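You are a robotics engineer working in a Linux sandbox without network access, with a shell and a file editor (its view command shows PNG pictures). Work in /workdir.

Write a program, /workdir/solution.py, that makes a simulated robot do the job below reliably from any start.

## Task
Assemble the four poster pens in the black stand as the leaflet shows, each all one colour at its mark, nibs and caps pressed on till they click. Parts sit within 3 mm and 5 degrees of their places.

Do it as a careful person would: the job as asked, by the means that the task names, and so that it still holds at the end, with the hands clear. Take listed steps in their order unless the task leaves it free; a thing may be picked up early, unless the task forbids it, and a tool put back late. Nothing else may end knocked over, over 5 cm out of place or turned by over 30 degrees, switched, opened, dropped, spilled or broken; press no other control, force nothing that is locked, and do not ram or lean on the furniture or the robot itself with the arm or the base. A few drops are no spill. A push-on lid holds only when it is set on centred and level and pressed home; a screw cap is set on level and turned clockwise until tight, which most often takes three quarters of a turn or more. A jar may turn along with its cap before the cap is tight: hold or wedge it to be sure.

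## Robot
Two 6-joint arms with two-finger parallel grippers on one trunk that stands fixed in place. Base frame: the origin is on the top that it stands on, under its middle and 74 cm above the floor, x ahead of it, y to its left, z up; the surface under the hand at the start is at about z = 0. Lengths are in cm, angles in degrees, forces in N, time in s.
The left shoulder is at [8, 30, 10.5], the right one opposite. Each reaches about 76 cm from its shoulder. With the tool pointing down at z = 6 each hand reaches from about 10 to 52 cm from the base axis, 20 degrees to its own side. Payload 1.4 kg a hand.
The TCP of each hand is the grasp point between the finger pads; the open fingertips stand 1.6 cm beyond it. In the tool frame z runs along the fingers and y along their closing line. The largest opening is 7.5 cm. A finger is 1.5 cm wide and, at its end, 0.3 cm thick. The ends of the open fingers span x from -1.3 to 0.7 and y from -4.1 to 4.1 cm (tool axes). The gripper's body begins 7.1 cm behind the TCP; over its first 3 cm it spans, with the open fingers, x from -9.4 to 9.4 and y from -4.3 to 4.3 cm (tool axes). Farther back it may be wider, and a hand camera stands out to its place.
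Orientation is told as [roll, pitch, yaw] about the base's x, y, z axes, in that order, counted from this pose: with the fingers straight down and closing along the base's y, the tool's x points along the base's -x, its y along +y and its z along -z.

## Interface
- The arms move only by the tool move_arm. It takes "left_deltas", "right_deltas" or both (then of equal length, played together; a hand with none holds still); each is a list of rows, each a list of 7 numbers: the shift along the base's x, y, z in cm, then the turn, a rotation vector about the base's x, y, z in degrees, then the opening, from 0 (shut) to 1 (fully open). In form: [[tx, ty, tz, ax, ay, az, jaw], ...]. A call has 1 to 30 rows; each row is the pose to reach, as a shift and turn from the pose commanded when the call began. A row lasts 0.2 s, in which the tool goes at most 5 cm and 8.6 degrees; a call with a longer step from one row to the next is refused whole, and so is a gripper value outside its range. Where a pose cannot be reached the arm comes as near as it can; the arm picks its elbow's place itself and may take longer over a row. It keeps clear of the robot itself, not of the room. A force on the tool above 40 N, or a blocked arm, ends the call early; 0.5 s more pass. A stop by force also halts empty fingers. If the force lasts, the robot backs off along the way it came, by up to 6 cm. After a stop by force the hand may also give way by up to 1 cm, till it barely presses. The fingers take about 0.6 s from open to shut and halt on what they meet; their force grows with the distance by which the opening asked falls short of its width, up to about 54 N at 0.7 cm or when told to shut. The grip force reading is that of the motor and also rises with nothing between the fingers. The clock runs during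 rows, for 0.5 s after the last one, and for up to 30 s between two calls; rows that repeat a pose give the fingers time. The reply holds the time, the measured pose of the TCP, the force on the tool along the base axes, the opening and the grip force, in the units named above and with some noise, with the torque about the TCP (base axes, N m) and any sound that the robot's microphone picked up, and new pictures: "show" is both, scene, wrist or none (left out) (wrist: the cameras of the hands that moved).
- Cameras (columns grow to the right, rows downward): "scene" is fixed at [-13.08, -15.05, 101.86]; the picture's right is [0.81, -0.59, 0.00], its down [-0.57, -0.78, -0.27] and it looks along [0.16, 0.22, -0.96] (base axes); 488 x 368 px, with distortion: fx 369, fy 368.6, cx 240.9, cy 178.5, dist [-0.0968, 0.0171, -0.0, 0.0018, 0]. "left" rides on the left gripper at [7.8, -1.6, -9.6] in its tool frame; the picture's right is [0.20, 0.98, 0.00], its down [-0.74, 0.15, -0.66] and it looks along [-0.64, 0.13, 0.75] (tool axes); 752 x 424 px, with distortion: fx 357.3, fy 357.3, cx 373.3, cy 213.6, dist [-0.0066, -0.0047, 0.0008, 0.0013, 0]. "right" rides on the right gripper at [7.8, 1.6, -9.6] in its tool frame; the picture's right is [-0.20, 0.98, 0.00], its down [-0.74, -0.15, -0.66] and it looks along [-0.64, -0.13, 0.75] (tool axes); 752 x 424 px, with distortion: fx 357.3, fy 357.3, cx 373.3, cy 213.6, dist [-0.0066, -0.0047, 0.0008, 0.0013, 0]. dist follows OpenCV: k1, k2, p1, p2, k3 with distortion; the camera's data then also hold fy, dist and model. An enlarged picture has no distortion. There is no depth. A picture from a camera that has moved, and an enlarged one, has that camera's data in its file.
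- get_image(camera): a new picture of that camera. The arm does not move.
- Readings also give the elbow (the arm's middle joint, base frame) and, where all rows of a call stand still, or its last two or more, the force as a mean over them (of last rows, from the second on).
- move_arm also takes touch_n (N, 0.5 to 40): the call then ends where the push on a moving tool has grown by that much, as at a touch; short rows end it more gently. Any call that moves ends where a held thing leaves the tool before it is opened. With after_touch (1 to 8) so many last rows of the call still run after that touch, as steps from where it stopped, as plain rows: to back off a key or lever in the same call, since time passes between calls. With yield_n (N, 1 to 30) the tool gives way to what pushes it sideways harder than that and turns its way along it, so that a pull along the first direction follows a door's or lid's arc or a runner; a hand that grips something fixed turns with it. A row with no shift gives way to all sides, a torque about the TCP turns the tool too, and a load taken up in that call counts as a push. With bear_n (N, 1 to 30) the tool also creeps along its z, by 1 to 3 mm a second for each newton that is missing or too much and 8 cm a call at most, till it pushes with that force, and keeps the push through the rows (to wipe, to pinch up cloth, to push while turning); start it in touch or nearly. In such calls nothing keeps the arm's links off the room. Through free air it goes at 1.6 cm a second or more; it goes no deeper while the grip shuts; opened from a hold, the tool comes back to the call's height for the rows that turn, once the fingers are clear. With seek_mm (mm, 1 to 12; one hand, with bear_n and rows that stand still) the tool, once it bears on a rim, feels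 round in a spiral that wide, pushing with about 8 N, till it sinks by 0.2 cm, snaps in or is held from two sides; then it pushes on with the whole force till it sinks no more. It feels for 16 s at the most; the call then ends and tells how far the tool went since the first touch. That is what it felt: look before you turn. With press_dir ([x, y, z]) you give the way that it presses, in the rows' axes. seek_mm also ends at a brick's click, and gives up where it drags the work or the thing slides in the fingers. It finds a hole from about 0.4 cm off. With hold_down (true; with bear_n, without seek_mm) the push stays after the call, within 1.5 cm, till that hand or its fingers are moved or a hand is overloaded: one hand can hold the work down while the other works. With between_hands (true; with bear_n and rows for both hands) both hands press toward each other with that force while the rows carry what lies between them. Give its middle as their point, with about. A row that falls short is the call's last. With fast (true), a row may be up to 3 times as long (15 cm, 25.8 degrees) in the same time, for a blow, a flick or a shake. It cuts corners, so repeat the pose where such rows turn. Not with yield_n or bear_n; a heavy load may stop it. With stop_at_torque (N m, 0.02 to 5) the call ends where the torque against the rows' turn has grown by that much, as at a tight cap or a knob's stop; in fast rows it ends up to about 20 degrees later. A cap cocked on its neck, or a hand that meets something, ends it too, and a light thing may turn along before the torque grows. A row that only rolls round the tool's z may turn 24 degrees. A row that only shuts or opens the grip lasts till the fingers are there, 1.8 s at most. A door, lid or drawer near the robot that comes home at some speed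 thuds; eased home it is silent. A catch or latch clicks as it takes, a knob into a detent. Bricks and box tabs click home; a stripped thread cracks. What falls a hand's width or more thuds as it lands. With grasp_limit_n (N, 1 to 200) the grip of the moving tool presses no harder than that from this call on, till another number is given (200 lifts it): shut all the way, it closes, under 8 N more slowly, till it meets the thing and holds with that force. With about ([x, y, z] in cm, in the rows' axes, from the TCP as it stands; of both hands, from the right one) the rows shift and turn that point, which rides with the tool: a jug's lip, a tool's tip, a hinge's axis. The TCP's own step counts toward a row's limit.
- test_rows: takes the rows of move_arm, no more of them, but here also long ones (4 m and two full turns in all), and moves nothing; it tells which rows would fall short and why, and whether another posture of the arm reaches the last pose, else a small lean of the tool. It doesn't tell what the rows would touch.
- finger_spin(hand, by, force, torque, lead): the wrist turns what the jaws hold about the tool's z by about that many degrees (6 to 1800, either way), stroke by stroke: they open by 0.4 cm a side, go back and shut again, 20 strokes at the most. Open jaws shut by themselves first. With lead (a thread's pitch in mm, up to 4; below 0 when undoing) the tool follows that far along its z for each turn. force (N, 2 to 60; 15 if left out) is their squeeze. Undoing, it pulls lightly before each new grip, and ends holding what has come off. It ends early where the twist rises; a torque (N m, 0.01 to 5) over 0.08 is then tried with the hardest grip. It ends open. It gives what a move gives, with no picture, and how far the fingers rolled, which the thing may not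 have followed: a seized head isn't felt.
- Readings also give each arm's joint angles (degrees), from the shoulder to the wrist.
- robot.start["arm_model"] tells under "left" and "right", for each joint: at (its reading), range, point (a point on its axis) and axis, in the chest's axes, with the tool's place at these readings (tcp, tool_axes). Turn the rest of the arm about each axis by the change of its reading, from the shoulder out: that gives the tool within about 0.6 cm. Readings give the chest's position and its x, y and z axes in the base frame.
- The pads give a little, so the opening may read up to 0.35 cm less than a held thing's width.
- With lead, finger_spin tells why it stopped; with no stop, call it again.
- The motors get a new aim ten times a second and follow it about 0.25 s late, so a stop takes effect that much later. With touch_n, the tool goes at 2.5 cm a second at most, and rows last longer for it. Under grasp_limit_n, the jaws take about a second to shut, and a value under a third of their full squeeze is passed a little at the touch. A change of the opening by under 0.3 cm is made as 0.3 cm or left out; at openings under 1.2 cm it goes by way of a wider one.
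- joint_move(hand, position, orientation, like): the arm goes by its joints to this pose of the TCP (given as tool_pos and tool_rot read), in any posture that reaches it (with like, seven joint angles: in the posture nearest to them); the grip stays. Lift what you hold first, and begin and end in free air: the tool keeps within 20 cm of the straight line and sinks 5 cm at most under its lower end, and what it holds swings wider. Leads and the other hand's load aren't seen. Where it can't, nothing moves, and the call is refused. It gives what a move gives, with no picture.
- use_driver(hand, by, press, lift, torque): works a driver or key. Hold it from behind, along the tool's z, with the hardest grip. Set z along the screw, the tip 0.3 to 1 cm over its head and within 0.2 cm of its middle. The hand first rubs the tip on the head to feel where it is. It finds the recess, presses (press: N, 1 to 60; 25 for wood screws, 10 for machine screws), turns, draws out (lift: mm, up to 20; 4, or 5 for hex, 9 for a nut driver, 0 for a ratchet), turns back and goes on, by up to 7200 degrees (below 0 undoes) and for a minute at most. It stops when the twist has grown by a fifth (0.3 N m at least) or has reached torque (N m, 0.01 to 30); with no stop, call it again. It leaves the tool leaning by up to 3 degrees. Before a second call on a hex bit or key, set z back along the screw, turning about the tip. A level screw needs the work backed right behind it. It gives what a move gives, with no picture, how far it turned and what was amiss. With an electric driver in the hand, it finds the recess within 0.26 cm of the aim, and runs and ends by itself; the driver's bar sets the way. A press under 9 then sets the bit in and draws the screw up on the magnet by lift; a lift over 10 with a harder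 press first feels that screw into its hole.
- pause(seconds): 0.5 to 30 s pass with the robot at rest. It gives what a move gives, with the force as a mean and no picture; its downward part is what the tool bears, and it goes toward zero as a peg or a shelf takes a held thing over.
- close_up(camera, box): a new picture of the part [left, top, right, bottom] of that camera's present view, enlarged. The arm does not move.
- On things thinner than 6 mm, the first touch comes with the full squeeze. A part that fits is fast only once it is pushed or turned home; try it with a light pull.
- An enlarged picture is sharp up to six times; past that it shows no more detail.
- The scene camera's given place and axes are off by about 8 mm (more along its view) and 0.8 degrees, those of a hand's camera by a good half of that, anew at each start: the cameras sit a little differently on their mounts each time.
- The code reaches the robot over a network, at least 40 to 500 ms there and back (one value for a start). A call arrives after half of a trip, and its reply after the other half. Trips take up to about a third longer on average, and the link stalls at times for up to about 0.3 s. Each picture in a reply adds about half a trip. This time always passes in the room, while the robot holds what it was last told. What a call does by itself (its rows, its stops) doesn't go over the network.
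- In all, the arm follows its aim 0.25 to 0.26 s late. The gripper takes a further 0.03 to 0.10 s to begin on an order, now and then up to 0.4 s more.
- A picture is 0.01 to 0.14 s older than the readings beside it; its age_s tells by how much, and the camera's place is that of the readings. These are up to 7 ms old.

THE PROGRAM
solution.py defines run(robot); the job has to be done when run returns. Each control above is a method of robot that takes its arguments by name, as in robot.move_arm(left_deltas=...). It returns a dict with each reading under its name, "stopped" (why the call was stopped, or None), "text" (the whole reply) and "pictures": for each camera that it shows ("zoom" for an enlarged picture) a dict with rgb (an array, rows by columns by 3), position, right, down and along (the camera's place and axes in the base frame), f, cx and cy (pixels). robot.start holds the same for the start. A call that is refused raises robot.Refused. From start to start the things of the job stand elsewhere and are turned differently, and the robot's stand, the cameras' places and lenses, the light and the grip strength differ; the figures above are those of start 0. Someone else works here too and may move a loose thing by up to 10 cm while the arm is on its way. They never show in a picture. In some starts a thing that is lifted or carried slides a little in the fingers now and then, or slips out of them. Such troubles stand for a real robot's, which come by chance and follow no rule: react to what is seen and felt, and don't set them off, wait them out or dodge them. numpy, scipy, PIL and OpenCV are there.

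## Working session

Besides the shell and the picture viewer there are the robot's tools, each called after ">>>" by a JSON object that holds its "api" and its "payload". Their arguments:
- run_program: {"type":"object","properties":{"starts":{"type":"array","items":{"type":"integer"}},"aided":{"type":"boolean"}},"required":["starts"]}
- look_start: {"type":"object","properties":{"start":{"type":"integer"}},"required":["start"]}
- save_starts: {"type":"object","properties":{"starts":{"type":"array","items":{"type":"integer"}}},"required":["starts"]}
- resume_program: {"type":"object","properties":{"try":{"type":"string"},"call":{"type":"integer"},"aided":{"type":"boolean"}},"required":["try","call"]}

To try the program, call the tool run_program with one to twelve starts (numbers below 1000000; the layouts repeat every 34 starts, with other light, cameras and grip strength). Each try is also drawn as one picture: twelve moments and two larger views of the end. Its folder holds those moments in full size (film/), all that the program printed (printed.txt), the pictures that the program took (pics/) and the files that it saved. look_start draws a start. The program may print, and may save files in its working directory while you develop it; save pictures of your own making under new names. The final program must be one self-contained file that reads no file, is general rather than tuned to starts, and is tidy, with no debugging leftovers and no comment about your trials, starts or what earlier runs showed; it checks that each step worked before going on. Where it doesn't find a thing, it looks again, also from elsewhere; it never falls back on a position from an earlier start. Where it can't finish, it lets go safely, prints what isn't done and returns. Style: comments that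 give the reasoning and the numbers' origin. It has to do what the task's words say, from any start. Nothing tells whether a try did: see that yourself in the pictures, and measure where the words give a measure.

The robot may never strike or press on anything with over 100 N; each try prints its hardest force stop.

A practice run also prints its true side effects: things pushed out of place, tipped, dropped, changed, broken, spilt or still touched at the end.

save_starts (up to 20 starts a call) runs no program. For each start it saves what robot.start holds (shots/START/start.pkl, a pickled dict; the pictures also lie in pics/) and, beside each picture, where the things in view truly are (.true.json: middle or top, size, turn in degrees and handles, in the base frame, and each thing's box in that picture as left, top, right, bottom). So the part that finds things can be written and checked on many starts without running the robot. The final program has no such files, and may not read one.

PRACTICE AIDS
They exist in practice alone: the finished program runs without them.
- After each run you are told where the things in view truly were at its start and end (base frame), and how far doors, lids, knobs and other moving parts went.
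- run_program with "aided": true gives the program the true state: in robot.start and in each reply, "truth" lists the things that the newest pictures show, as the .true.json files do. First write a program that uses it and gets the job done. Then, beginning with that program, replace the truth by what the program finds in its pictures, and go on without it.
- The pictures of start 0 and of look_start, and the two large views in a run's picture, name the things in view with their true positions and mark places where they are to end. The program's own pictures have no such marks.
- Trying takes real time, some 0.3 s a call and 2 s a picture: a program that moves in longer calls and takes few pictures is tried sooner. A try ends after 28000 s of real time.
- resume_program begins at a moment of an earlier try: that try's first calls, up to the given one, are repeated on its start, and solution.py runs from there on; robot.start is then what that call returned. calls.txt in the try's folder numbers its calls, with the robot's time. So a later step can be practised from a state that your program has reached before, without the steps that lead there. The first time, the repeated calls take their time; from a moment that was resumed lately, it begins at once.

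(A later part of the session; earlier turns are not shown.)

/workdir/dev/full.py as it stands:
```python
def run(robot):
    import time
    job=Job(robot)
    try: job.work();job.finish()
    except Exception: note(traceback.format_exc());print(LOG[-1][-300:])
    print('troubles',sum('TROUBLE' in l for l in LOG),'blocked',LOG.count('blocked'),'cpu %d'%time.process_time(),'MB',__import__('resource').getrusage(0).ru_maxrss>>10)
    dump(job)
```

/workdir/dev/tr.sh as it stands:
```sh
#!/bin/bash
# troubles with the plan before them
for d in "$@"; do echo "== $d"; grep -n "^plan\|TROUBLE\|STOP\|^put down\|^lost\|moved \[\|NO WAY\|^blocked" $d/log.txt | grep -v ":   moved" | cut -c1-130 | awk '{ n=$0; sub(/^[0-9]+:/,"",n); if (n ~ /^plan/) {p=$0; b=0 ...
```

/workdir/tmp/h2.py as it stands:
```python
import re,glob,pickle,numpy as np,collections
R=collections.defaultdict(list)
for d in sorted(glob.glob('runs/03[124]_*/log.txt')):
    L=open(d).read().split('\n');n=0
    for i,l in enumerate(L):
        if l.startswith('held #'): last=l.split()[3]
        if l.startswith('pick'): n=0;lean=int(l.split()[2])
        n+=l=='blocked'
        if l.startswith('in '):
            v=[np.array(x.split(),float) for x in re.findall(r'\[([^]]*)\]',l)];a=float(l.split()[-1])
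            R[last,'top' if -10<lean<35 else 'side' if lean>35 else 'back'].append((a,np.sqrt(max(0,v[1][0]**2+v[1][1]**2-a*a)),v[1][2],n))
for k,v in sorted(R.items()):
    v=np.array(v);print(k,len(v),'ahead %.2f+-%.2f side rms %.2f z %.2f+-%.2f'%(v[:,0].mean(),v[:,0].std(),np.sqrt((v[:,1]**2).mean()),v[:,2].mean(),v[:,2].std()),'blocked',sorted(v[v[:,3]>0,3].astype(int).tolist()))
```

>>> {"api": "run_program", "payload": {"starts": [88,90,91,92,93,94,96,97]}}

```text
start 88: the program ran to its end; ended at 1415 s after 834 calls; force stops 0; side effects: none; picture: runs/036_start88/film.png
truly, at the start (base frame, cm): iron pen stand middle [21.0, 6.9, 1.9], turned -12.0 degrees; red pen barrel middle [22.5, 33.5, 5.2], turned -89.0 degrees; red ink core middle [17.3, 38.4, 4.6], turned -89.0 degrees; yellow pen barrel middle [22.4, 43.5, 5.2], turned -89.0 degrees; yellow ink core middle [17.4, 28.4, 4.6], turned -89.0 degrees; green pen barrel middle [22.6, 28.5, 5.2], turned -89.0 degrees; green ink core middle [17.2, 43.4, 4.6], turned -89.0 degrees; blue pen barrel middle [22.4, 38.5, 5.2], turned -89.0 degrees; blue ink core middle [17.3, 33.4, 4.6], turned -89.0 degrees; red pen cap middle [27.4, -4.7, 1.0], turned 25.0 degrees; yellow pen nib middle [16.4, -9.0, 2.7], turned -90.0 degrees; yellow pen cap middle [22.4, -15.3, 2.4], turned 108.0 degrees; green pen nib middle [16.4, -4.0, 2.7], turned -90.0 degrees; blue pen cap middle [21.6, -9.0, 3.4], turned -90.0 degrees; barrel rack middle [19.9, 35.9, 1.2], turned -89.0 degrees; teal t-shirt middle [43.3, -48.0, 3.0], its own corners (two of the hem, then the upper outer ends) [[35.6, -45.9, 0.2], [42.2, -50.9, 0.5], [42.1, -56.6, 0.1], [37.8, -39.1, 0.1]], the middle of its top edge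 [53.2, -50.5, 0.9], 18% lying open
truly, at the end (base frame, cm): iron pen stand middle [21.0, 6.9, 1.9], turned -12.0 degrees; red pen barrel middle [13.8, 8.8, 5.6], turned 165.0 degrees; yellow pen barrel middle [18.7, 7.8, 5.6], turned -125.0 degrees; green pen barrel middle [23.6, 6.8, 5.6], turned -148.0 degrees; blue pen barrel middle [28.4, 5.8, 5.6], turned -129.0 degrees; red pen cap middle [13.8, 8.8, 12.5], turned 19.0 degrees; yellow pen cap middle [18.7, 7.8, 12.5], turned -123.0 degrees; green pen nib middle [23.6, 6.8, 11.5], turned -173.0 degrees; green pen cap middle [23.6, 6.8, 12.5], turned 57.0 degrees; blue pen nib middle [28.4, 5.8, 11.5], turned 12.0 degrees; blue pen cap middle [28.4, 5.8, 12.5], turned -132.0 degrees; barrel rack middle [19.9, 36.0, 1.2], turned -89.0 degrees
All four pens are assembled.
troubles 0 blocked 4 cpu 283 MB 351

start 90: the program ran to its end; ended at 1366 s after 835 calls; force stops 0; side effects: none; picture: runs/036_start90/film.png
truly, at the start (base frame, cm): iron pen stand middle [15.5, 15.4, 1.9], turned -161.0 degrees; red pen barrel middle [21.6, 33.4, 5.2], turned -93.0 degrees; yellow pen barrel middle [22.1, 43.3, 5.2], turned -93.0 degrees; yellow ink core middle [16.2, 28.6, 4.6], turned -93.0 degrees; green pen barrel middle [21.4, 28.4, 5.2], turned -93.0 degrees; blue pen barrel middle [21.9, 38.3, 5.2], turned -93.0 degrees; blue ink core middle [16.4, 33.6, 4.6], turned -93.0 degrees; red pen nib middle [13.7, -23.0, 0.7], turned -34.0 degrees; red pen cap middle [28.1, -6.2, 1.0], turned 129.0 degrees; yellow pen nib middle [16.4, -9.0, 2.7], turned -90.0 degrees; yellow pen cap middle [26.9, -17.0, 1.0], turned -3.0 degrees; green pen nib middle [16.4, -4.0, 2.7], turned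 -90.0 degrees; green pen cap middle [18.3, -19.1, 2.4], turned 108.0 degrees; blue pen nib middle [11.3, -12.2, 0.7], turned -166.0 degrees; blue pen cap middle [21.6, -9.0, 3.4], turned -90.0 degrees; barrel rack middle [19.2, 36.0, 1.2], turned -93.0 degrees
truly, at the end (base frame, cm): iron pen stand middle [15.5, 15.4, 1.9], turned -161.0 degrees; red pen barrel middle [22.7, 17.5, 5.6], turned -172.0 degrees; yellow pen barrel middle [18.0, 15.8, 5.6], turned -143.0 degrees; green pen barrel middle [13.3, 14.2, 5.6], turned -164.0 degrees; blue pen barrel middle [8.6, 12.5, 5.6], turned -177.0 degrees; red pen nib middle [22.7, 17.5, 11.5], turned -90.0 degrees; red pen cap middle [22.7, 17.5, 12.5], turned -101.0 degrees; yellow pen nib middle [18.0, 15.8, 11.5], turned -135.0 degrees; yellow pen cap middle [18.0, 15.8, 12.5], turned 15.0 degrees; green pen nib middle [13.3, 14.2, 11.5], turned -156.0 degrees; green pen cap middle [13.3, 14.2, 12.5], turned -94.0 degrees; blue pen cap middle [8.6, 12.5, 12.5], turned -157.0 degrees; barrel rack middle [19.1, 36.0, 1.2], turned -93.0 degrees
All four pens are assembled.
troubles 0 blocked 1 cpu 266 MB 352

start 91: the program ran to its end; ended at 1700 s after 897 calls; force stops 0; side effects: none; picture: runs/036_start91/film.png
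truly, at the start (base frame, cm): iron pen stand middle [21.7, 15.0, 1.9], turned 34.0 degrees; red pen barrel middle [21.6, 33.0, 5.2], turned -90.0 degrees; red ink core middle [16.4, 38.0, 4.6], turned -90.0 degrees; yellow pen barrel middle [21.6, 43.0, 5.2], turned -90.0 degrees; yellow ink core middle [16.4, 28.0, 4.6], turned -90.0 degrees; green pen barrel middle [21.6, 28.0, 5.2], turned -90.0 degrees; blue pen barrel middle [21.6, 38.0, 5.2], turned -90.0 degrees; blue ink core middle [16.4, 33.0, 4.6], turned -90.0 degrees; red pen nib middle [16.4, -19.0, 2.7], turned -90.0 degrees; red pen cap middle [23.1, -3.5, 2.3], turned -141.0 degrees; yellow pen nib middle [12.8, -5.9, 0.7], turned 108.0 degrees; yellow pen cap middle [21.6, -14.0, 3.4], turned -90.0 degrees; green pen nib middle [19.0, -0.6, 0.7], turned -6.0 degrees; blue pen nib middle [11.5, -13.6, 0.7], turned 173.0 degrees; blue pen cap middle [26.5, -12.0, 1.0], turned -27.0 degrees; barrel rack middle [19.0, 35.5, 1.2], turned -90.0 degrees
truly, at the end (base frame, cm): iron pen stand middle [21.7, 15.0, 1.9], turned 34.0 degrees; red pen barrel middle [15.3, 11.0, 5.6], turned 176.0 degrees; yellow pen barrel middle [19.4, 13.9, 5.6], turned -145.0 degrees; green pen barrel middle [23.6, 16.7, 5.6], turned -151.0 degrees; blue pen barrel middle [27.7, 19.5, 5.6], turned -135.0 degrees; red pen nib middle [15.3, 11.0, 11.5], turned -76.0 degrees; red pen cap middle [15.3, 11.0, 12.5], turned -94.0 degrees; yellow pen nib middle [19.4, 13.9, 11.5], turned 81.0 degrees; yellow pen cap middle [19.4, 13.9, 12.5], turned -11.0 degrees; green pen nib middle [23.6, 16.7, 11.5], turned 72.0 degrees; green pen cap middle [23.6, 16.7, 12.5], turned -174.0 degrees; blue pen nib middle [27.7, 19.5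, 11.5], turned -75.0 degrees; blue pen cap middle [27.7, 19.5, 12.5], turned -114.0 degrees; barrel rack middle [19.0, 35.5, 1.2], turned -90.0 degrees
All four pens are assembled.
troubles 1 blocked 1 cpu 279 MB 353

start 92: the program ran to its end; ended at 1388 s after 847 calls; force stops 0; side effects: none; picture: runs/036_start92/film.png
truly, at the start (base frame, cm): iron pen stand middle [19.3, 9.7, 1.9], turned -13.0 degrees; red pen barrel middle [21.6, 33.0, 5.2], turned -90.0 degrees; red ink core middle [16.4, 38.0, 4.6], turned -90.0 degrees; yellow pen barrel middle [21.6, 43.0, 5.2], turned -90.0 degrees; yellow ink core middle [16.4, 28.0, 4.6], turned -90.0 degrees; green pen barrel middle [21.6, 28.0, 5.2], turned -90.0 degrees; green ink core middle [16.4, 43.0, 4.6], turned -90.0 degrees; blue pen barrel middle [21.6, 38.0, 5.2], turned -90.0 degrees; blue ink core middle [16.4, 33.0, 4.6], turned -90.0 degrees; red pen nib middle [16.4, -19.0, 2.7], turned -90.0 degrees; red pen cap middle [18.0, -4.7, 2.4], turned 2.0 degrees; yellow pen nib middle [16.4, -9.0, 2.7], turned -90.0 degrees; yellow pen cap middle [21.6, -14.0, 3.4], turned -90.0 degrees; green pen nib middle [11.3, -3.5, 0.7], turned -179.0 degrees; green pen cap middle [23.1, -24.3, 1.0], turned -104.0 degrees; blue pen nib middle [12.7, -11.0, 0.7], turned -69.0 degrees
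truly, at the end (base frame, cm): iron pen stand middle [19.3, 9.7, 1.9], turned -13.0 degrees; yellow pen barrel middle [17.0, 10.7, 5.6], turned -127.0 degrees; green pen barrel middle [21.9, 9.6, 5.6], turned -150.0 degrees; blue pen barrel middle [26.7, 8.5, 5.6], turned -125.0 degrees; yellow pen cap middle [17.0, 10.7, 12.5], turned -35.0 degrees; green pen nib middle [21.9, 9.6, 11.5], turned -104.0 degrees; green pen cap middle [21.9, 9.6, 12.5], turned 162.0 degrees; blue pen nib middle [26.7, 8.5, 11.5], turned -93.0 degrees; blue pen cap middle [26.7, 8.5, 12.5], turned -147.0 degrees; barrel rack middle [19.0, 35.5, 1.2], turned -90.0 degrees
All four pens are assembled.
troubles 0 blocked 2 cpu 270 MB 367

start 93: the program ran to its end; ended at 1348 s after 746 calls; force stops 0; side effects: none; picture: runs/036_start93/film.png
truly, at the start (base frame, cm): iron pen stand middle [19.6, 13.1, 1.9], turned 9.0 degrees; red pen barrel middle [21.6, 33.0, 5.2], turned -90.0 degrees; red ink core middle [16.4, 38.0, 4.6], turned -90.0 degrees; yellow pen barrel middle [21.6, 43.0, 5.2], turned -90.0 degrees; yellow ink core middle [16.4, 28.0, 4.6], turned -90.0 degrees; green pen barrel middle [21.6, 28.0, 5.2], turned -90.0 degrees; green ink core middle [16.4, 43.0, 4.6], turned -90.0 degrees; blue pen barrel middle [21.6, 38.0, 5.2], turned -90.0 degrees; blue ink core middle [16.4, 33.0, 4.6], turned -90.0 degrees; red pen nib middle [16.4, -19.0, 2.7], turned -90.0 degrees; red pen cap middle [21.6, -4.0, 3.4], turned -90.0 degrees; yellow pen nib middle [16.4, -9.0, 2.7], turned -90.0 degrees; yellow pen cap middle [21.6, -14.0, 3.4], turned -90.0 degrees; green pen nib middle [11.7, -3.5, 0.7], turned -43.0 degrees; green pen cap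 middle [21.6, -19.0, 3.4], turned -90.0 degrees; blue pen nib middle [16.4, -14.0, 2.7], turned -90.0 degrees
truly, at the end (base frame, cm): iron pen stand middle [19.6, 13.1, 1.9], turned 9.0 degrees; green pen barrel middle [22.0, 14.0, 5.6], turned -171.0 degrees; blue pen barrel middle [26.9, 14.8, 5.6], turned -165.0 degrees; green pen cap middle [22.0, 14.0, 12.5], turned -2.0 degrees; blue pen nib middle [26.9, 14.8, 11.5], turned -3.0 degrees; blue pen cap middle [26.9, 14.8, 12.5], turned -115.0 degrees; barrel rack middle [19.0, 35.5, 1.2], turned -90.0 degrees
All four pens are assembled.
troubles 0 blocked 2 cpu 220 MB 367

start 94: the program ran to its end; ended at 1748 s after 869 calls; force stops 0; side effects: none; picture: runs/036_start94/film.png
truly, at the start (base frame, cm): iron pen stand middle [17.7, 15.1, 1.9], turned -162.0 degrees; red pen barrel middle [21.6, 33.0, 5.2], turned -90.0 degrees; red ink core middle [16.4, 38.0, 4.6], turned -90.0 degrees; yellow pen barrel middle [21.6, 43.0, 5.2], turned -90.0 degrees; yellow ink core middle [16.4, 28.0, 4.6], turned -90.0 degrees; green pen barrel middle [21.6, 28.0, 5.2], turned -90.0 degrees; blue pen barrel middle [21.6, 38.0, 5.2], turned -90.0 degrees; blue ink core middle [16.4, 33.0, 4.6], turned -90.0 degrees; red pen nib middle [11.3, -15.5, 0.7], turned 133.0 degrees; red pen cap middle [21.6, -4.0, 3.4], turned -90.0 degrees; yellow pen nib middle [16.4, -9.0, 2.7], turned -90.0 degrees; yellow pen cap middle [23.3, -12.5, 2.4], turned 20.0 degrees; green pen nib middle [13.6, -0.7, 0.7], turned 176.0 degrees; green pen cap middle [24.5, -24.6, 1.0], turned -3.0 degrees; blue pen nib middle [16.4, -14.0, 2.7], turned -90.0 degrees; blue pen cap middle [18.0, -5.4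, 2.4], turned -55.0 degrees
truly, at the end (base frame, cm): iron pen stand middle [17.7, 15.1, 1.9], turned -162.0 degrees; red pen barrel middle [25.0, 17.0, 5.6], turned -146.0 degrees; yellow pen barrel middle [20.2, 15.5, 5.6], turned -140.0 degrees; green pen barrel middle [15.5, 14.0, 5.6], turned -148.0 degrees; blue pen barrel middle [10.7, 12.4, 5.6], turned -158.0 degrees; red pen nib middle [25.0, 17.0, 11.5], turned -136.0 degrees; red pen cap middle [25.0, 17.0, 12.5], turned -80.0 degrees; yellow pen nib middle [20.2, 15.5, 11.5], turned 21.0 degrees; yellow pen cap middle [20.2, 15.5, 12.5], turned -77.0 degrees; green pen nib middle [15.5, 14.0, 11.5], turned -102.0 degrees; green pen cap middle [15.5, 14.0, 12.5], turned -45.0 degrees; blue pen nib middle [10.7, 12.4, 11.5], turned -32.0 degrees; blue pen cap middle [10.7, 12.4, 12.5], turned -175.0 degrees; barrel rack middle [19.0, 35.5, 1.2], turned -90.0 degrees
All four pens are assembled.
troubles 0 blocked 7 cpu 281 MB 367

start 96: the program ran to its end; ended at 1374 s after 853 calls; force stops 0; side effects: none; picture: runs/036_start96/film.png
truly, at the start (base frame, cm): iron pen stand middle [18.2, 12.9, 1.9], turned 50.0 degrees; red pen barrel middle [21.9, 33.5, 5.2], turned -88.0 degrees; yellow pen barrel middle [21.6, 43.5, 5.2], turned -88.0 degrees; yellow ink core middle [16.8, 28.3, 4.6], turned -88.0 degrees; green pen barrel middle [22.0, 28.5, 5.2], turned -88.0 degrees; blue pen barrel middle [21.7, 38.5, 5.2], turned -88.0 degrees; blue ink core middle [16.7, 33.3, 4.6], turned -88.0 degrees; red pen cap middle [21.4, -2.5, 2.4], turned 10.0 degrees; yellow pen nib middle [16.4, -9.0, 2.7], turned -90.0 degrees; yellow pen cap middle [25.6, -14.1,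 1.0], turned -9.0 degrees; green pen nib middle [11.9, -2.7, 0.7], turned 167.0 degrees; green pen cap middle [21.6, -19.0, 3.4], turned -90.0 degrees; blue pen nib middle [12.6, -9.5, 0.7], turned 119.0 degrees; blue pen cap middle [21.6, -9.0, 3.4], turned -90.0 degrees; barrel rack middle [19.2, 35.9, 1.2], turned -88.0 degrees; teal t-shirt middle [43.3, -48.0, 3.0], its own corners (two of the hem, then the upper outer ends) [[35.6, -45.9, 0.2], [42.2, -50.9, 0.5], [42.1, -56.6, 0.1], [37.8, -39.1, 0.1]], the middle of its top edge [53.2, -50.5, 0.9], 18% lying open
truly, at the end (base frame, cm): iron pen stand middle [18.2, 12.9, 1.9], turned 50.0 degrees; red pen barrel middle [13.1, 7.4, 5.6], turned 162.0 degrees; yellow pen barrel middle [16.3, 11.2, 5.6], turned -153.0 degrees; green pen barrel middle [19.5, 15.1, 5.6], turned -146.0 degrees; blue pen barrel middle [22.6, 18.8, 5.6], turned -124.0 degrees; red pen nib middle [13.1, 7.4, 11.5], turned -121.0 degrees; red pen cap middle [13.1, 7.4, 12.5], turned 122.0 degrees; yellow pen nib middle [16.3, 11.2, 11.5], turned -152.0 degrees; yellow pen cap middle [16.3, 11.2, 12.5], turned -133.0 degrees; green pen nib middle [19.5, 15.1, 11.5], turned 59.0 degrees; green pen cap middle [19.5, 15.1, 12.5], turned 4.0 degrees; blue pen nib middle [22.6, 18.8, 11.5], turned -81.0 degrees; blue pen cap middle [22.6, 18.8, 12.5], turned -133.0 degrees; barrel rack middle [19.2, 35.9, 1.2], turned -88.0 degrees
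All four pens are assembled.
troubles 0 blocked 0 cpu 268 MB 367

start 97: the program ran to its end; ended at 1544 s after 943 calls; force stops 0; side effects: none; picture: runs/036_start97/film.png
truly, at the start (base frame, cm): iron pen stand middle [18.2, 12.4, 1.9], turned 172.0 degrees; red pen barrel middle [21.6, 33.4, 5.2], turned -93.0 degrees; red ink core middle [16.6, 38.6, 4.6], turned -93.0 degrees; yellow pen barrel middle [22.1, 43.4, 5.2], turned -93.0 degrees; yellow ink core middle [16.2, 28.6, 4.6], turned -93.0 degrees; green pen barrel middle [21.4, 28.4, 5.2], turned -93.0 degrees; green ink core middle [16.9, 43.6, 4.6], turned -93.0 degrees; blue pen barrel middle [21.8, 38.4, 5.2], turned -93.0 degrees; blue ink core middle [16.4, 33.6, 4.6], turned -93.0 degrees; red pen nib middle [20.5, -22.5, 0.7], turned 1.0 degrees; yellow pen nib middle [11.2, -7.7, 0.7], turned -132.0 degrees; yellow pen cap middle [21.6, -14.0, 3.4], turned -90.0 degrees; green pen nib middle [13.5, -0.5, 0.7], turned 159.0 degrees; green pen cap middle [21.6, -19.0, 3.4], turned -90.0 degrees; blue pen nib middle [16.4, -14.0, 2.7], turned -90.0 degrees; pen set leaflet middle [43.5, 22.4, 13.3], turned -92.0 degrees
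truly, at the end (base frame, cm): iron pen stand middle [18.2, 12.4, 1.9], turned 172.0 degrees; red pen barrel middle [25.5, 11.0, 5.6], turned -171.0 degrees; yellow pen barrel middle [20.7, 11.7, 5.6], turned -138.0 degrees; green pen barrel middle [15.6, 12.4, 5.6], turned -173.0 degrees; blue pen barrel middle [10.7, 13.0, 5.6], turned -162.0 degrees; red pen nib middle [25.5, 11.0, 11.5], turned -132.0 degrees; red pen cap middle [25.5, 11.0, 12.5], turned -134.0 degrees; yellow pen nib middle [20.7, 11.7, 11.5], turned -103.0 degrees; yellow pen cap middle [20.7, 11.7, 12.5], turned 19.0 degrees; green pen nib middle [15.6, 12.4, 11.5], turned -178.0 degrees; green pen cap middle [15.6, 12.4, 12.5], turned -4.0 degrees; blue pen nib middle [10.7, 13.0, 11.5], turned -46.0 degrees; blue pen cap middle [10.7, 13.0, 12.5], turned 139.0 degrees; barrel rack middle [19.1, 36.0, 1.2], turned -93.0 degrees
All four pens are assembled.
troubles 0 blocked 8 cpu 299 MB 366
```

```bash
cd /workdir; dev/tr.sh runs/036_start* | grep -v "put down\|:plan [a-z]* [a-z]*  " | cut -c1-140 | head -40; grep -c "NO WAY" runs/036_*/log.txt | tr '\n' ' '; diff <(cat src/*.py dev/common.py dev/full.py) solution.py && echo same
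```

```text
== runs/036_start88
== runs/036_start90
== runs/036_start91
3:STOP ['right hand out of reach, approached as far as the arm can: row 11 (row 11: the arm would meet the other arm; short by 1.3
5:STOP ['right hand out of reach, approached as far as the arm can: row 1 (row 1: the arm would meet the other arm; short by 1.8 c
7:STOP ['right hand out of reach, approached as far as the arm can: row 1 (row 1: the arm would meet the other arm; short by 1.8 c
8:TROUBLE the right arm found no free way 
== runs/036_start92
== runs/036_start93
== runs/036_start94
== runs/036_start96
== runs/036_start97
runs/036_start88/log.txt:0 runs/036_start90/log.txt:0 runs/036_start91/log.txt:0 runs/036_start92/log.txt:0 runs/036_start93/log.txt:0 runs/036_start94/log.txt:0 runs/036_start96/log.txt:0 runs/036_start97/log.txt:0 same
```

>>> {"api": "run_program", "payload": {"starts": [98,99,100,101,197,176,111,150]}}

```text
start 98: the program ran to its end; ended at 1329 s after 883 calls; force stops 0; side effects: none; picture: runs/037_start98/film.png
truly, at the start (base frame, cm): iron pen stand middle [18.9, 14.1, 1.9], turned -131.0 degrees; red pen barrel middle [21.6, 33.0, 5.2], turned -90.0 degrees; red ink core middle [16.4, 38.0, 4.6], turned -90.0 degrees; yellow pen barrel middle [21.6, 43.0, 5.2], turned -90.0 degrees; green pen barrel middle [21.6, 28.0, 5.2], turned -90.0 degrees; green ink core middle [16.4, 43.0, 4.6], turned -90.0 degrees; blue pen barrel middle [21.6, 38.0, 5.2], turned -90.0 degrees; blue ink core middle [16.4, 33.0, 4.6], turned -90.0 degrees; red pen cap middle [19.0, -4.2, 2.4], turned -37.0 degrees; yellow pen nib middle [16.4, -9.0, 2.7], turned -90.0 degrees; yellow pen cap middle [21.6, -14.0, 3.4], turned -90.0 degrees;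 green pen nib middle [11.8, -5.8, 0.7], turned -105.0 degrees; green pen cap middle [21.6, -19.0, 3.4], turned -90.0 degrees; blue pen nib middle [16.4, -14.0, 2.7], turned -90.0 degrees; blue pen cap middle [21.6, -9.0, 3.4], turned -90.0 degrees; barrel rack middle [19.0, 35.5, 1.2], turned -90.0 degrees
truly, at the end (base frame, cm): iron pen stand middle [18.9, 14.1, 1.9], turned -131.0 degrees; red pen barrel middle [24.0, 19.5, 5.6], turned -157.0 degrees; yellow pen barrel middle [20.8, 15.8, 5.6], turned -126.0 degrees; green pen barrel middle [17.5, 11.9, 5.6], turned -158.0 degrees; blue pen barrel middle [14.2, 8.2, 5.6], turned -144.0 degrees; red pen nib middle [24.0, 19.5, 11.5], turned -69.0 degrees; red pen cap middle [24.0, 19.5, 12.5], turned 113.0 degrees; yellow pen cap middle [20.8, 15.8, 12.5], turned 8.0 degrees; green pen cap middle [17.5, 11.9, 12.5], turned -17.0 degrees; blue pen cap middle [14.2, 8.2, 12.5], turned -128.0 degrees; barrel rack middle [19.0, 35.5, 1.2], turned -90.0 degrees
All four pens are assembled.
troubles 0 blocked 14 cpu 268 MB 353

start 99: the program ran to its end; ended at 1893 s after 953 calls; force stops 0; side effects: none; picture: runs/037_start99/film.png
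truly, at the start (base frame, cm): iron pen stand middle [18.9, 11.6, 1.9], turned 13.0 degrees; red pen barrel middle [21.6, 33.0, 5.2], turned -90.0 degrees; red ink core middle [16.4, 38.0, 4.6], turned -90.0 degrees; yellow pen barrel middle [21.6, 43.0, 5.2], turned -90.0 degrees; yellow ink core middle [16.4, 28.0, 4.6], turned -90.0 degrees; green pen barrel middle [21.6, 28.0, 5.2], turned -90.0 degrees; green ink core middle [16.4, 43.0, 4.6], turned -90.0 degrees; blue pen barrel middle [21.6, 38.0, 5.2], turned -90.0 degrees; blue ink core middle [16.4, 33.0, 4.6], turned -90.0 degrees; red pen nib middle [12.9, -20.2, 0.7], turned 150.0 degrees; yellow pen nib middle [16.4, -9.0, 2.7], turned -90.0 degrees; yellow pen cap middle [21.6, -14.0, 3.4], turned -90.0 degrees; green pen nib middle [13.1, -6.2, 1.3], turned 169.0 degrees; green pen cap middle [20.1, -17.8, 2.4], turned 128.0 degrees; blue pen nib middle [11.2, -14.4, 0.7], turned 160.0 degrees; blue pen cap middle [29.9, -1.9, 1.0], turned 49.0 degrees
truly, at the end (base frame, cm): iron pen stand middle [18.9, 11.6, 1.9], turned 13.0 degrees; red pen barrel middle [11.5, 10.3, 5.6], turned 164.0 degrees; yellow pen barrel middle [16.3, 11.4, 5.6], turned -158.0 degrees; blue pen barrel middle [26.2, 13.8, 5.6], turned -154.0 degrees; red pen cap middle [11.5, 10.3, 12.5], turned 25.0 degrees; yellow pen cap middle [16.3, 11.4, 12.5], turned -5.0 degrees; green pen cap middle [21.2, 12.6, 12.5], turned -78.0 degrees; blue pen nib middle [26.2, 13.8, 11.5], turned -90.0 degrees; blue pen cap middle [26.2, 13.8, 12.5], turned -129.0 degrees; barrel rack middle [19.0, 35.5, 1.2], turned -90.0 degrees
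All four pens are assembled.
troubles 0 blocked 6 cpu 335 MB 352

start 100: the program ran to its end; ended at 1561 s after 873 calls; force stops 0; side effects: none; picture: runs/037_start100/film.png
truly, at the start (base frame, cm): iron pen stand middle [16.5, 11.6, 1.9], turned -59.0 degrees; red pen barrel middle [21.6, 33.0, 5.2], turned -90.0 degrees; red ink core middle [16.4, 38.0, 4.6], turned -90.0 degrees; yellow pen barrel middle [21.6, 43.0, 5.2], turned -90.0 degrees; green pen barrel middle [21.6, 28.0, 5.2], turned -90.0 degrees; green ink core middle [16.4, 43.0, 4.6], turned -90.0 degrees; blue pen barrel middle [21.6, 38.0, 5.2], turned -90.0 degrees; blue ink core middle [16.4, 33.0, 4.6], turned -90.0 degrees; red pen nib middle [11.5, -21.0, 0.7], turned -163.0 degrees; yellow pen cap middle [21.6, -14.0, 3.4], turned -90.0 degrees; green pen nib middle [16.4, -4.0, 2.7], turned -90.0 degrees; green pen cap middle [29.8, -20.3, 1.0], turned -176.0 degrees; blue pen cap middle [21.6, -9.0, 3.4], turned -90.0 degrees; barrel rack middle [19.0, 35.5, 1.2], turned -90.0 degrees; teal t-shirt middle [43.3, -48.0, 3.0], its own corners (two of the hem, then the upper outer ends) [[35.6, -45.9, 0.2], [42.2, -50.9, 0.5], [42.1, -56.6, 0.1], [37.8, -39.1, 0.1]], the middle of its top edge [53.2, -50.5, 0.9], 18% lying open; pen set leaflet middle [40.9, 10.3, 13.3], turned -85.0 degrees
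truly, at the end (base frame, cm): iron pen stand middle [16.5, 11.6, 1.9], turned -59.0 degrees; red pen barrel middle [13.1, 18.2, 5.6], turned -168.0 degrees; yellow pen barrel middle [15.6, 13.9, 5.6], turned -133.0 degrees; green pen barrel middle [18.2, 9.7, 5.6], turned -147.0 degrees; blue pen barrel middle [20.7, 5.4, 5.6], turned -179.0 degrees; red pen cap middle [13.1, 18.2, 12.5], turned 142.0 degrees; yellow pen cap middle [15.6, 13.9, 12.5], turned -15.0 degrees; green pen nib middle [18.2, 9.7, 11.5], turned -166.0 degrees; green pen cap middle [18.2, 9.7, 12.5], turned 143.0 degrees; blue pen nib middle [20.7, 5.4, 11.5], turned -42.0 degrees; blue pen cap middle [20.7, 5.4, 12.5], turned -150.0 degrees; barrel rack middle [19.0, 35.5, 1.2], turned -90.0 degrees
All four pens are assembled.
troubles 0 blocked 4 cpu 340 MB 353

start 101: the program ran to its end; ended at 1449 s after 824 calls; force stops 0; side effects: none; picture: runs/037_start101/film.png
truly, at the start (base frame, cm): iron pen stand middle [16.2, 14.7, 1.9], turned -179.0 degrees; red pen barrel middle [21.6, 43.0, 5.2], turned -90.0 degrees; red ink core middle [16.4, 48.0, 4.6], turned -90.0 degrees; yellow pen barrel middle [21.6, 53.0, 5.2], turned -90.0 degrees; yellow ink core middle [16.4, 38.0, 4.6], turned -90.0 degrees; green pen barrel middle [21.6, 38.0, 5.2], turned -90.0 degrees; green ink core middle [16.4, 53.0, 4.6], turned -90.0 degrees; blue pen barrel middle [21.6, 48.0, 5.2], turned -90.0 degrees; blue ink core middle [16.4, 43.0, 4.6], turned -90.0 degrees; red pen nib middle [18.7, -12.2, 1.3], turned -80.0 degrees; red pen cap middle [22.9, 9.0, 1.0], turned 89.0 degrees; yellow pen nib middle [16.4, 1.0, 2.7], turned -90.0 degrees; yellow pen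 cap middle [21.6, -4.0, 3.4], turned -90.0 degrees; green pen nib middle [16.4, 6.0, 2.7], turned -90.0 degrees; green pen cap middle [20.1, -7.7, 2.4], turned 133.0 degrees; blue pen nib middle [12.0, -8.5, 0.7], turned -96.0 degrees
truly, at the end (base frame, cm): iron pen stand middle [16.2, 14.7, 1.9], turned -179.0 degrees; red pen barrel middle [23.7, 14.4, 5.6], turned -140.0 degrees; yellow pen barrel middle [18.7, 14.4, 5.6], turned -156.0 degrees; green pen barrel middle [13.7, 14.3, 5.6], turned -151.0 degrees; blue pen barrel middle [8.7, 14.2, 5.6], turned -161.0 degrees; red pen nib middle [23.7, 14.4, 11.5], turned 88.0 degrees; red pen cap middle [23.7, 14.4, 12.5], turned 112.0 degrees; yellow pen nib middle [18.7, 14.4, 11.5], turned 28.0 degrees; yellow pen cap middle [18.7, 14.4, 12.5], turned -140.0 degrees; green pen nib middle [13.7, 14.3, 11.5], turned -154.0 degrees; green pen cap middle [13.7, 14.3, 12.5], turned -104.0 degrees; blue pen cap middle [8.7, 14.2, 12.5], turned -163.0 degrees; barrel rack middle [19.0, 45.5, 1.2], turned -90.0 degrees
All four pens are assembled.
troubles 0 blocked 2 cpu 304 MB 352

start 197: the program ran to its end; ended at 1651 s after 902 calls; force stops 0; side effects: none; picture: runs/037_start197/film.png
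truly, at the start (base frame, cm): iron pen stand middle [22.8, 32.6, 1.9], turned -63.0 degrees; red pen barrel middle [22.5, 53.4, 5.2], turned -91.0 degrees; red ink core middle [17.3, 58.4, 4.6], turned -91.0 degrees; yellow pen barrel middle [22.6, 63.4, 5.2], turned -91.0 degrees; green pen barrel middle [22.4, 48.4, 5.2], turned -91.0 degrees; green ink core middle [17.4, 63.4, 4.6], turned -91.0 degrees; blue pen barrel middle [22.5, 58.4, 5.2], turned -91.0 degrees; blue ink core middle [17.3, 53.4, 4.6], turned -91.0 degrees; red pen nib middle [15.7, -3.2, 0.7], turned -35.0 degrees; red pen cap middle [21.6, 16.0, 3.4], turned -90.0 degrees; yellow pen nib middle [13.4, 9.3, 0.7], turned -131.0 degrees; yellow pen cap middle [20.0, 5.5, 2.4], turned -167.0 degrees; green pen nib middle [12.7, 15.6, 0.7], turned -110.0 degrees; green pen cap middle [21.6, 1.0, 3.4], turned -90.0 degrees; blue pen nib middle [11.9, 2.2, 0.7], turned -147.0 degrees; blue pen cap middle [21.6, 11.0, 3.4], turned -90.0 degrees
truly, at the end (base frame, cm): iron pen stand middle [22.8, 32.6, 1.9], turned -63.0 degrees; red pen barrel middle [19.8, 39.5, 5.6], turned -44.0 degrees; yellow pen barrel middle [22.1, 35.0, 5.6], turned -77.0 degrees; green pen barrel middle [24.3, 30.5, 5.6], turned -65.0 degrees; blue pen barrel middle [26.6, 26.1, 5.6], turned -136.0 degrees; red pen nib middle [19.8, 39.5, 11.5], turned -89.0 degrees; red pen cap middle [19.8, 39.5, 12.5], turned -40.0 degrees; yellow pen nib middle [22.1, 35.0, 11.5], turned -98.0 degrees; yellow pen cap middle [22.1, 35.0, 12.5], turned -154.0 degrees; green pen nib middle [24.3, 30.5, 11.5], turned -146.0 degrees; green pen cap middle [24.3, 30.5, 12.5], turned -80.0 degrees; blue pen nib middle [26.6, 26.1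, 11.5], turned -156.0 degrees; blue pen cap middle [26.6, 26.1, 12.5], turned -132.0 degrees; barrel rack middle [19.9, 55.9, 1.2], turned -91.0 degrees; pen set leaflet middle [42.7, 38.6, 13.3], turned -91.0 degrees
All four pens are assembled.
troubles 0 blocked 2 cpu 335 MB 352

start 176: the program ran to its end; ended at 1536 s after 795 calls; force stops 0; side effects: none; picture: runs/037_start176/film.png
truly, at the start (base frame, cm): iron pen stand middle [21.2, 10.5, 1.9], turned -51.0 degrees; red pen barrel middle [22.4, 33.4, 5.2], turned -86.0 degrees; red ink core middle [16.9, 38.0, 4.6], turned -86.0 degrees; yellow pen barrel middle [21.7, 43.3, 5.2], turned -86.0 degrees; yellow ink core middle [17.6, 28.0, 4.6], turned -86.0 degrees; green pen barrel middle [22.8, 28.4, 5.2], turned -86.0 degrees; blue pen barrel middle [22.1, 38.4, 5.2], turned -86.0 degrees; blue ink core middle [17.3, 33.0, 4.6], turned -86.0 degrees; red pen nib middle [16.4, -19.0, 2.7], turned -90.0 degrees; red pen cap middle [32.5, -4.1, 1.0], turned -178.0 degrees; yellow pen nib middle [16.4, -9.0, 2.7], turned -90.0 degrees; yellow pen cap middle [23.4, -14.7, 2.4], turned 102.0 degrees; green pen nib middle [12.8, -1.4, 0.7], turned 132.0 degrees; blue pen nib middle [16.4, -14.0, 2.7], turned -90.0 degrees; blue pen cap middle [21.6, -9.0, 3.4], turned -90.0 degrees; barrel rack middle [19.7, 35.7, 1.2], turned -86.0 degrees
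truly, at the end (base frame, cm): iron pen stand middle [21.2, 10.5, 1.9], turned -51.0 degrees; red pen barrel middle [16.7, 16.6, 5.6], turned -157.0 degrees; yellow pen barrel middle [19.9, 12.7, 5.6], turned -128.0 degrees; green pen barrel middle [23.1, 8.7, 5.6], turned -132.0 degrees; blue pen barrel middle [26.3, 5.0, 5.6], turned -126.0 degrees; red pen cap middle [16.7, 16.6, 12.5], turned 93.0 degrees; yellow pen cap middle [19.9, 12.7, 12.5], turned -136.0 degrees; green pen nib middle [23.1, 8.7, 11.5], turned -140.0 degrees; green pen cap middle [23.1, 8.7, 12.5], turned 112.0 degrees; blue pen nib middle [26.3, 5.0, 11.5], turned -2.0 degrees; blue pen cap middle [26.3, 5.0, 12.5], turned -141.0 degrees; barrel rack middle [19.7, 35.7, 1.2], turned -86.0 degrees; teal t-shirt middle [43.3, -48.0, 3.0], its own corners (two of the hem, then the upper outer ends) [[35.6, -45.9, 0.2], [42.2, -50.9, 0.5], [42.1, -56.6, 0.1], [37.8, -39.1, 0.1]], the middle of its top edge [53.2, -50.5, 0.9], 18% lying open
All four pens are assembled.
troubles 0 blocked 0 cpu 300 MB 351

start 111: the program ran to its end; ended at 1680 s after 999 calls; force stops 0; side effects: none; picture: runs/037_start111/film.png
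truly, at the start (base frame, cm): iron pen stand middle [17.7, 47.2, 1.9], turned 3.0 degrees; red pen barrel middle [21.6, 63.0, 5.2], turned -90.0 degrees; red ink core middle [16.4, 68.0, 4.6], turned -90.0 degrees; yellow pen barrel middle [21.6, 73.0, 5.2], turned -90.0 degrees; yellow ink core middle [16.4, 58.0, 4.6], turned -90.0 degrees; green pen barrel middle [21.6, 58.0, 5.2], turned -90.0 degrees; green ink core middle [16.4, 73.0, 4.6], turned -90.0 degrees; blue pen barrel middle [21.6, 68.0, 5.2], turned -90.0 degrees; blue ink core middle [16.4, 63.0, 4.6], turned -90.0 degrees; red pen nib middle [16.4, 11.0, 2.7], turned -90.0 degrees; red pen cap middle [23.6, 27.7, 2.4], turned 143.0 degrees; yellow pen nib middle [13.0, 22.3, 1.3], turned 172.0 degrees; yellow pen cap middle [23.5, 16.2, 2.4], turned 137.0 degrees; green pen nib middle [17.5, 29.3, 0.7], turned -4.0 degrees; green pen cap middle [25.7, 5.8, 1.0], turned 88.0 degrees; blue pen nib middle [11.9, 19.4, 0.7], turned 165.0 degrees
truly, at the end (base frame, cm): iron pen stand middle [17.7, 47.2, 1.9], turned 3.0 degrees; red pen barrel middle [10.2, 47.2, 5.6], turned -21.0 degrees; yellow pen barrel middle [15.2, 47.5, 5.6], turned -89.0 degrees; green pen barrel middle [20.2, 47.7, 5.6], turned -51.0 degrees; blue pen barrel middle [25.2, 47.9, 5.6], turned -101.0 degrees; red pen cap middle [10.2, 47.2, 12.5], turned -127.0 degrees; yellow pen cap middle [15.2, 47.5, 12.5], turned -104.0 degrees; green pen cap middle [20.2, 47.7, 12.5], turned 79.0 degrees; blue pen nib middle [25.2, 47.9, 11.5], turned 115.0 degrees; blue pen cap middle [25.2, 47.9, 12.5], turned -82.0 degrees; barrel rack middle [19.0, 65.5, 1.2], turned -90.0 degrees; pen set leaflet middle [42.4, 47.0, 13.3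], turned -99.0 degrees
All four pens are assembled.
troubles 1 blocked 13 cpu 353 MB 352

start 150: the program ran to its end; ended at 1581 s after 851 calls; force stops 0; side effects: none; picture: runs/037_start150/film.png
truly, at the start (base frame, cm): iron pen stand middle [18.0, 12.8, 1.9], turned 45.0 degrees; red pen barrel middle [21.7, 33.2, 5.2], turned -89.0 degrees; red ink core middle [16.4, 38.2, 4.6], turned -89.0 degrees; yellow pen barrel middle [21.6, 43.2, 5.2], turned -89.0 degrees; yellow ink core middle [16.5, 28.2, 4.6], turned -89.0 degrees; green pen barrel middle [21.7, 28.2, 5.2], turned -89.0 degrees; green ink core middle [16.4, 43.2, 4.6], turned -89.0 degrees; blue pen barrel middle [21.6, 38.2, 5.2], turned -89.0 degrees; blue ink core middle [16.5, 33.2, 4.6], turned -89.0 degrees; red pen cap middle [24.8, -4.1, 1.9], turned -6.0 degrees; yellow pen nib middle [12.3, -11.2, 0.7], turned 74.0 degrees; yellow pen cap middle [21.6, -14.0, 3.4], turned -90.0 degrees; green pen nib middle [16.4, -4.0, 2.7], turned -90.0 degrees; green pen cap middle [24.8, -18.4, 1.9], turned -36.0 degrees; blue pen nib middle [16.4, -14.0, 2.7], turned -90.0 degrees; blue pen cap middle [21.6, -9.0, 3.4], turned -90.0 degrees
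truly, at the end (base frame, cm): iron pen stand middle [18.0, 12.8, 1.9], turned 45.0 degrees; red pen barrel middle [12.4, 7.7, 5.6], turned 165.0 degrees; yellow pen barrel middle [15.9, 11.3, 5.6], turned -150.0 degrees; green pen barrel middle [19.5, 14.8, 5.6], turned -155.0 degrees; blue pen barrel middle [23.0, 18.4, 5.6], turned -175.0 degrees; red pen nib middle [12.4, 7.7, 11.5], turned -133.0 degrees; red pen cap middle [12.4, 7.7, 12.5], turned -85.0 degrees; yellow pen nib middle [15.9, 11.3, 11.5], turned -82.0 degrees; yellow pen cap middle [15.9, 11.3, 12.5], turned -21.0 degrees; green pen nib middle [19.5, 14.8, 11.5], turned -149.0 degrees; green pen cap middle [19.5, 14.8, 12.5], turned -7.0 degrees; blue pen nib middle [23.0, 18.4, 11.5], turned -23.0 degrees; blue pen cap middle [23.0, 18.4, 12.5], turned -109.0 degrees; barrel rack middle [19.0, 35.7, 1.2], turned -89.0 degrees
All four pens are assembled.
troubles 0 blocked 1 cpu 250 MB 352
```

```bash
cd /workdir; dev/tr.sh runs/037_start* | grep -v "put down\|:plan [a-z]* [a-z]*  .*[0-9]$" | cut -c1-140 | head -40; sed -n 1,14p runs/036_start91/log.txt | cut -c1-330; sed -i 's/runs\/03\[124\]_/runs\/03[5-9]_/' tmp/h2.py; python3 tmp/h2.py
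```

```text
== runs/037_start100
385:plan red nib  None None
== runs/037_start101
== runs/037_start111
472:TROUBLE the blue core does not go in 
655:plan blue nib  None None
== runs/037_start150
395:plan red nib  None None
455:plan yellow nib  None None
== runs/037_start176
== runs/037_start197
478:plan green nib  None None
543:plan blue nib  None None
747:plan yellow cap  None None
== runs/037_start98
== runs/037_start99
  TEXT right hand out of reach, approached as far as the arm can: row 11 (row 11: the arm would meet the other arm; short by 1.3 cm and 3.0 degrees)
  TEXT the right forearm leant on something, up to 5 N
STOP ['right hand out of reach, approached as far as the arm can: row 11 (row 11: the arm would meet the other arm; short by 1.3 cm and 3.0 degrees)'] None [ 73.39  41.73  41.07  74.04 -13.63 100.62]
  TEXT right hand out of reach, approached as far as the arm can: row 1 (row 1: the arm would meet the other arm; short by 1.8 cm and 6.0 degrees)
STOP ['right hand out of reach, approached as far as the arm can: row 1 (row 1: the arm would meet the other arm; short by 1.8 cm and 6.0 degrees)'] None [ 73.39  41.73  41.07  74.04 -13.63 100.62]
  TEXT right hand out of reach, approached as far as the arm can: row 1 (row 1: the arm would meet the other arm; short by 1.8 cm and 6.0 degrees)
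STOP ['right hand out of reach, approached as far as the arm can: row 1 (row 1: the arm would meet the other arm; short by 1.8 cm and 6.0 degrees)'] None [ 73.39  41.73  41.07  74.04 -13.63 100.62]
TROUBLE the right arm found no free way 
   miss (7 -2 -25) (-18 -19 55)
resync [ 0.06  0.36 -0.05 -0.46  0.57  0.13]
rack? [ 18.85 -11.28   1.4 ] 0.74 10
rack? [19.21 35.87  2.41] 0.57 30
seen #0 green barrel m0.41 f0.47 n190 [ 20.34 -21.08   3.56] tilt 113.1
   score 0.61
('barrel', 'top') 96 ahead 0.03+-0.04 side rms 0.04 z 0.12+-0.08 blocked [1, 1, 1, 1, 1, 2, 2, 2, 2, 3, 10]
('cap', 'back') 10 ahead -0.01+-0.14 side rms 0.13 z 0.23+-0.10 blocked []
('cap', 'side') 40 ahead -0.20+-0.15 side rms 0.09 z 0.24+-0.08 blocked []
('cap', 'top') 46 ahead -0.00+-0.11 side rms 0.07 z 0.26+-0.08 blocked []
('core', 'side') 1 ahead -0.45+-0.00 side rms 0.10 z 6.30+-0.00 blocked [5]
('core', 'top') 95 ahead 0.01+-0.08 side rms 0.07 z 4.61+-0.71 blocked [1, 1, 1, 1, 3, 12]
('nib', 'back') 4 ahead -0.01+-0.03 side rms 0.05 z 0.26+-0.01 blocked [1]
('nib', 'side') 51 ahead -0.20+-0.12 side rms 0.05 z 0.26+-0.09 blocked [1, 1, 1, 1, 1, 2, 2, 2, 5, 5, 6, 6, 6, 9]
('nib', 'top') 41 ahead -0.01+-0.06 side rms 0.04 z 0.27+-0.06 blocked [1, 1, 1, 3]
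```

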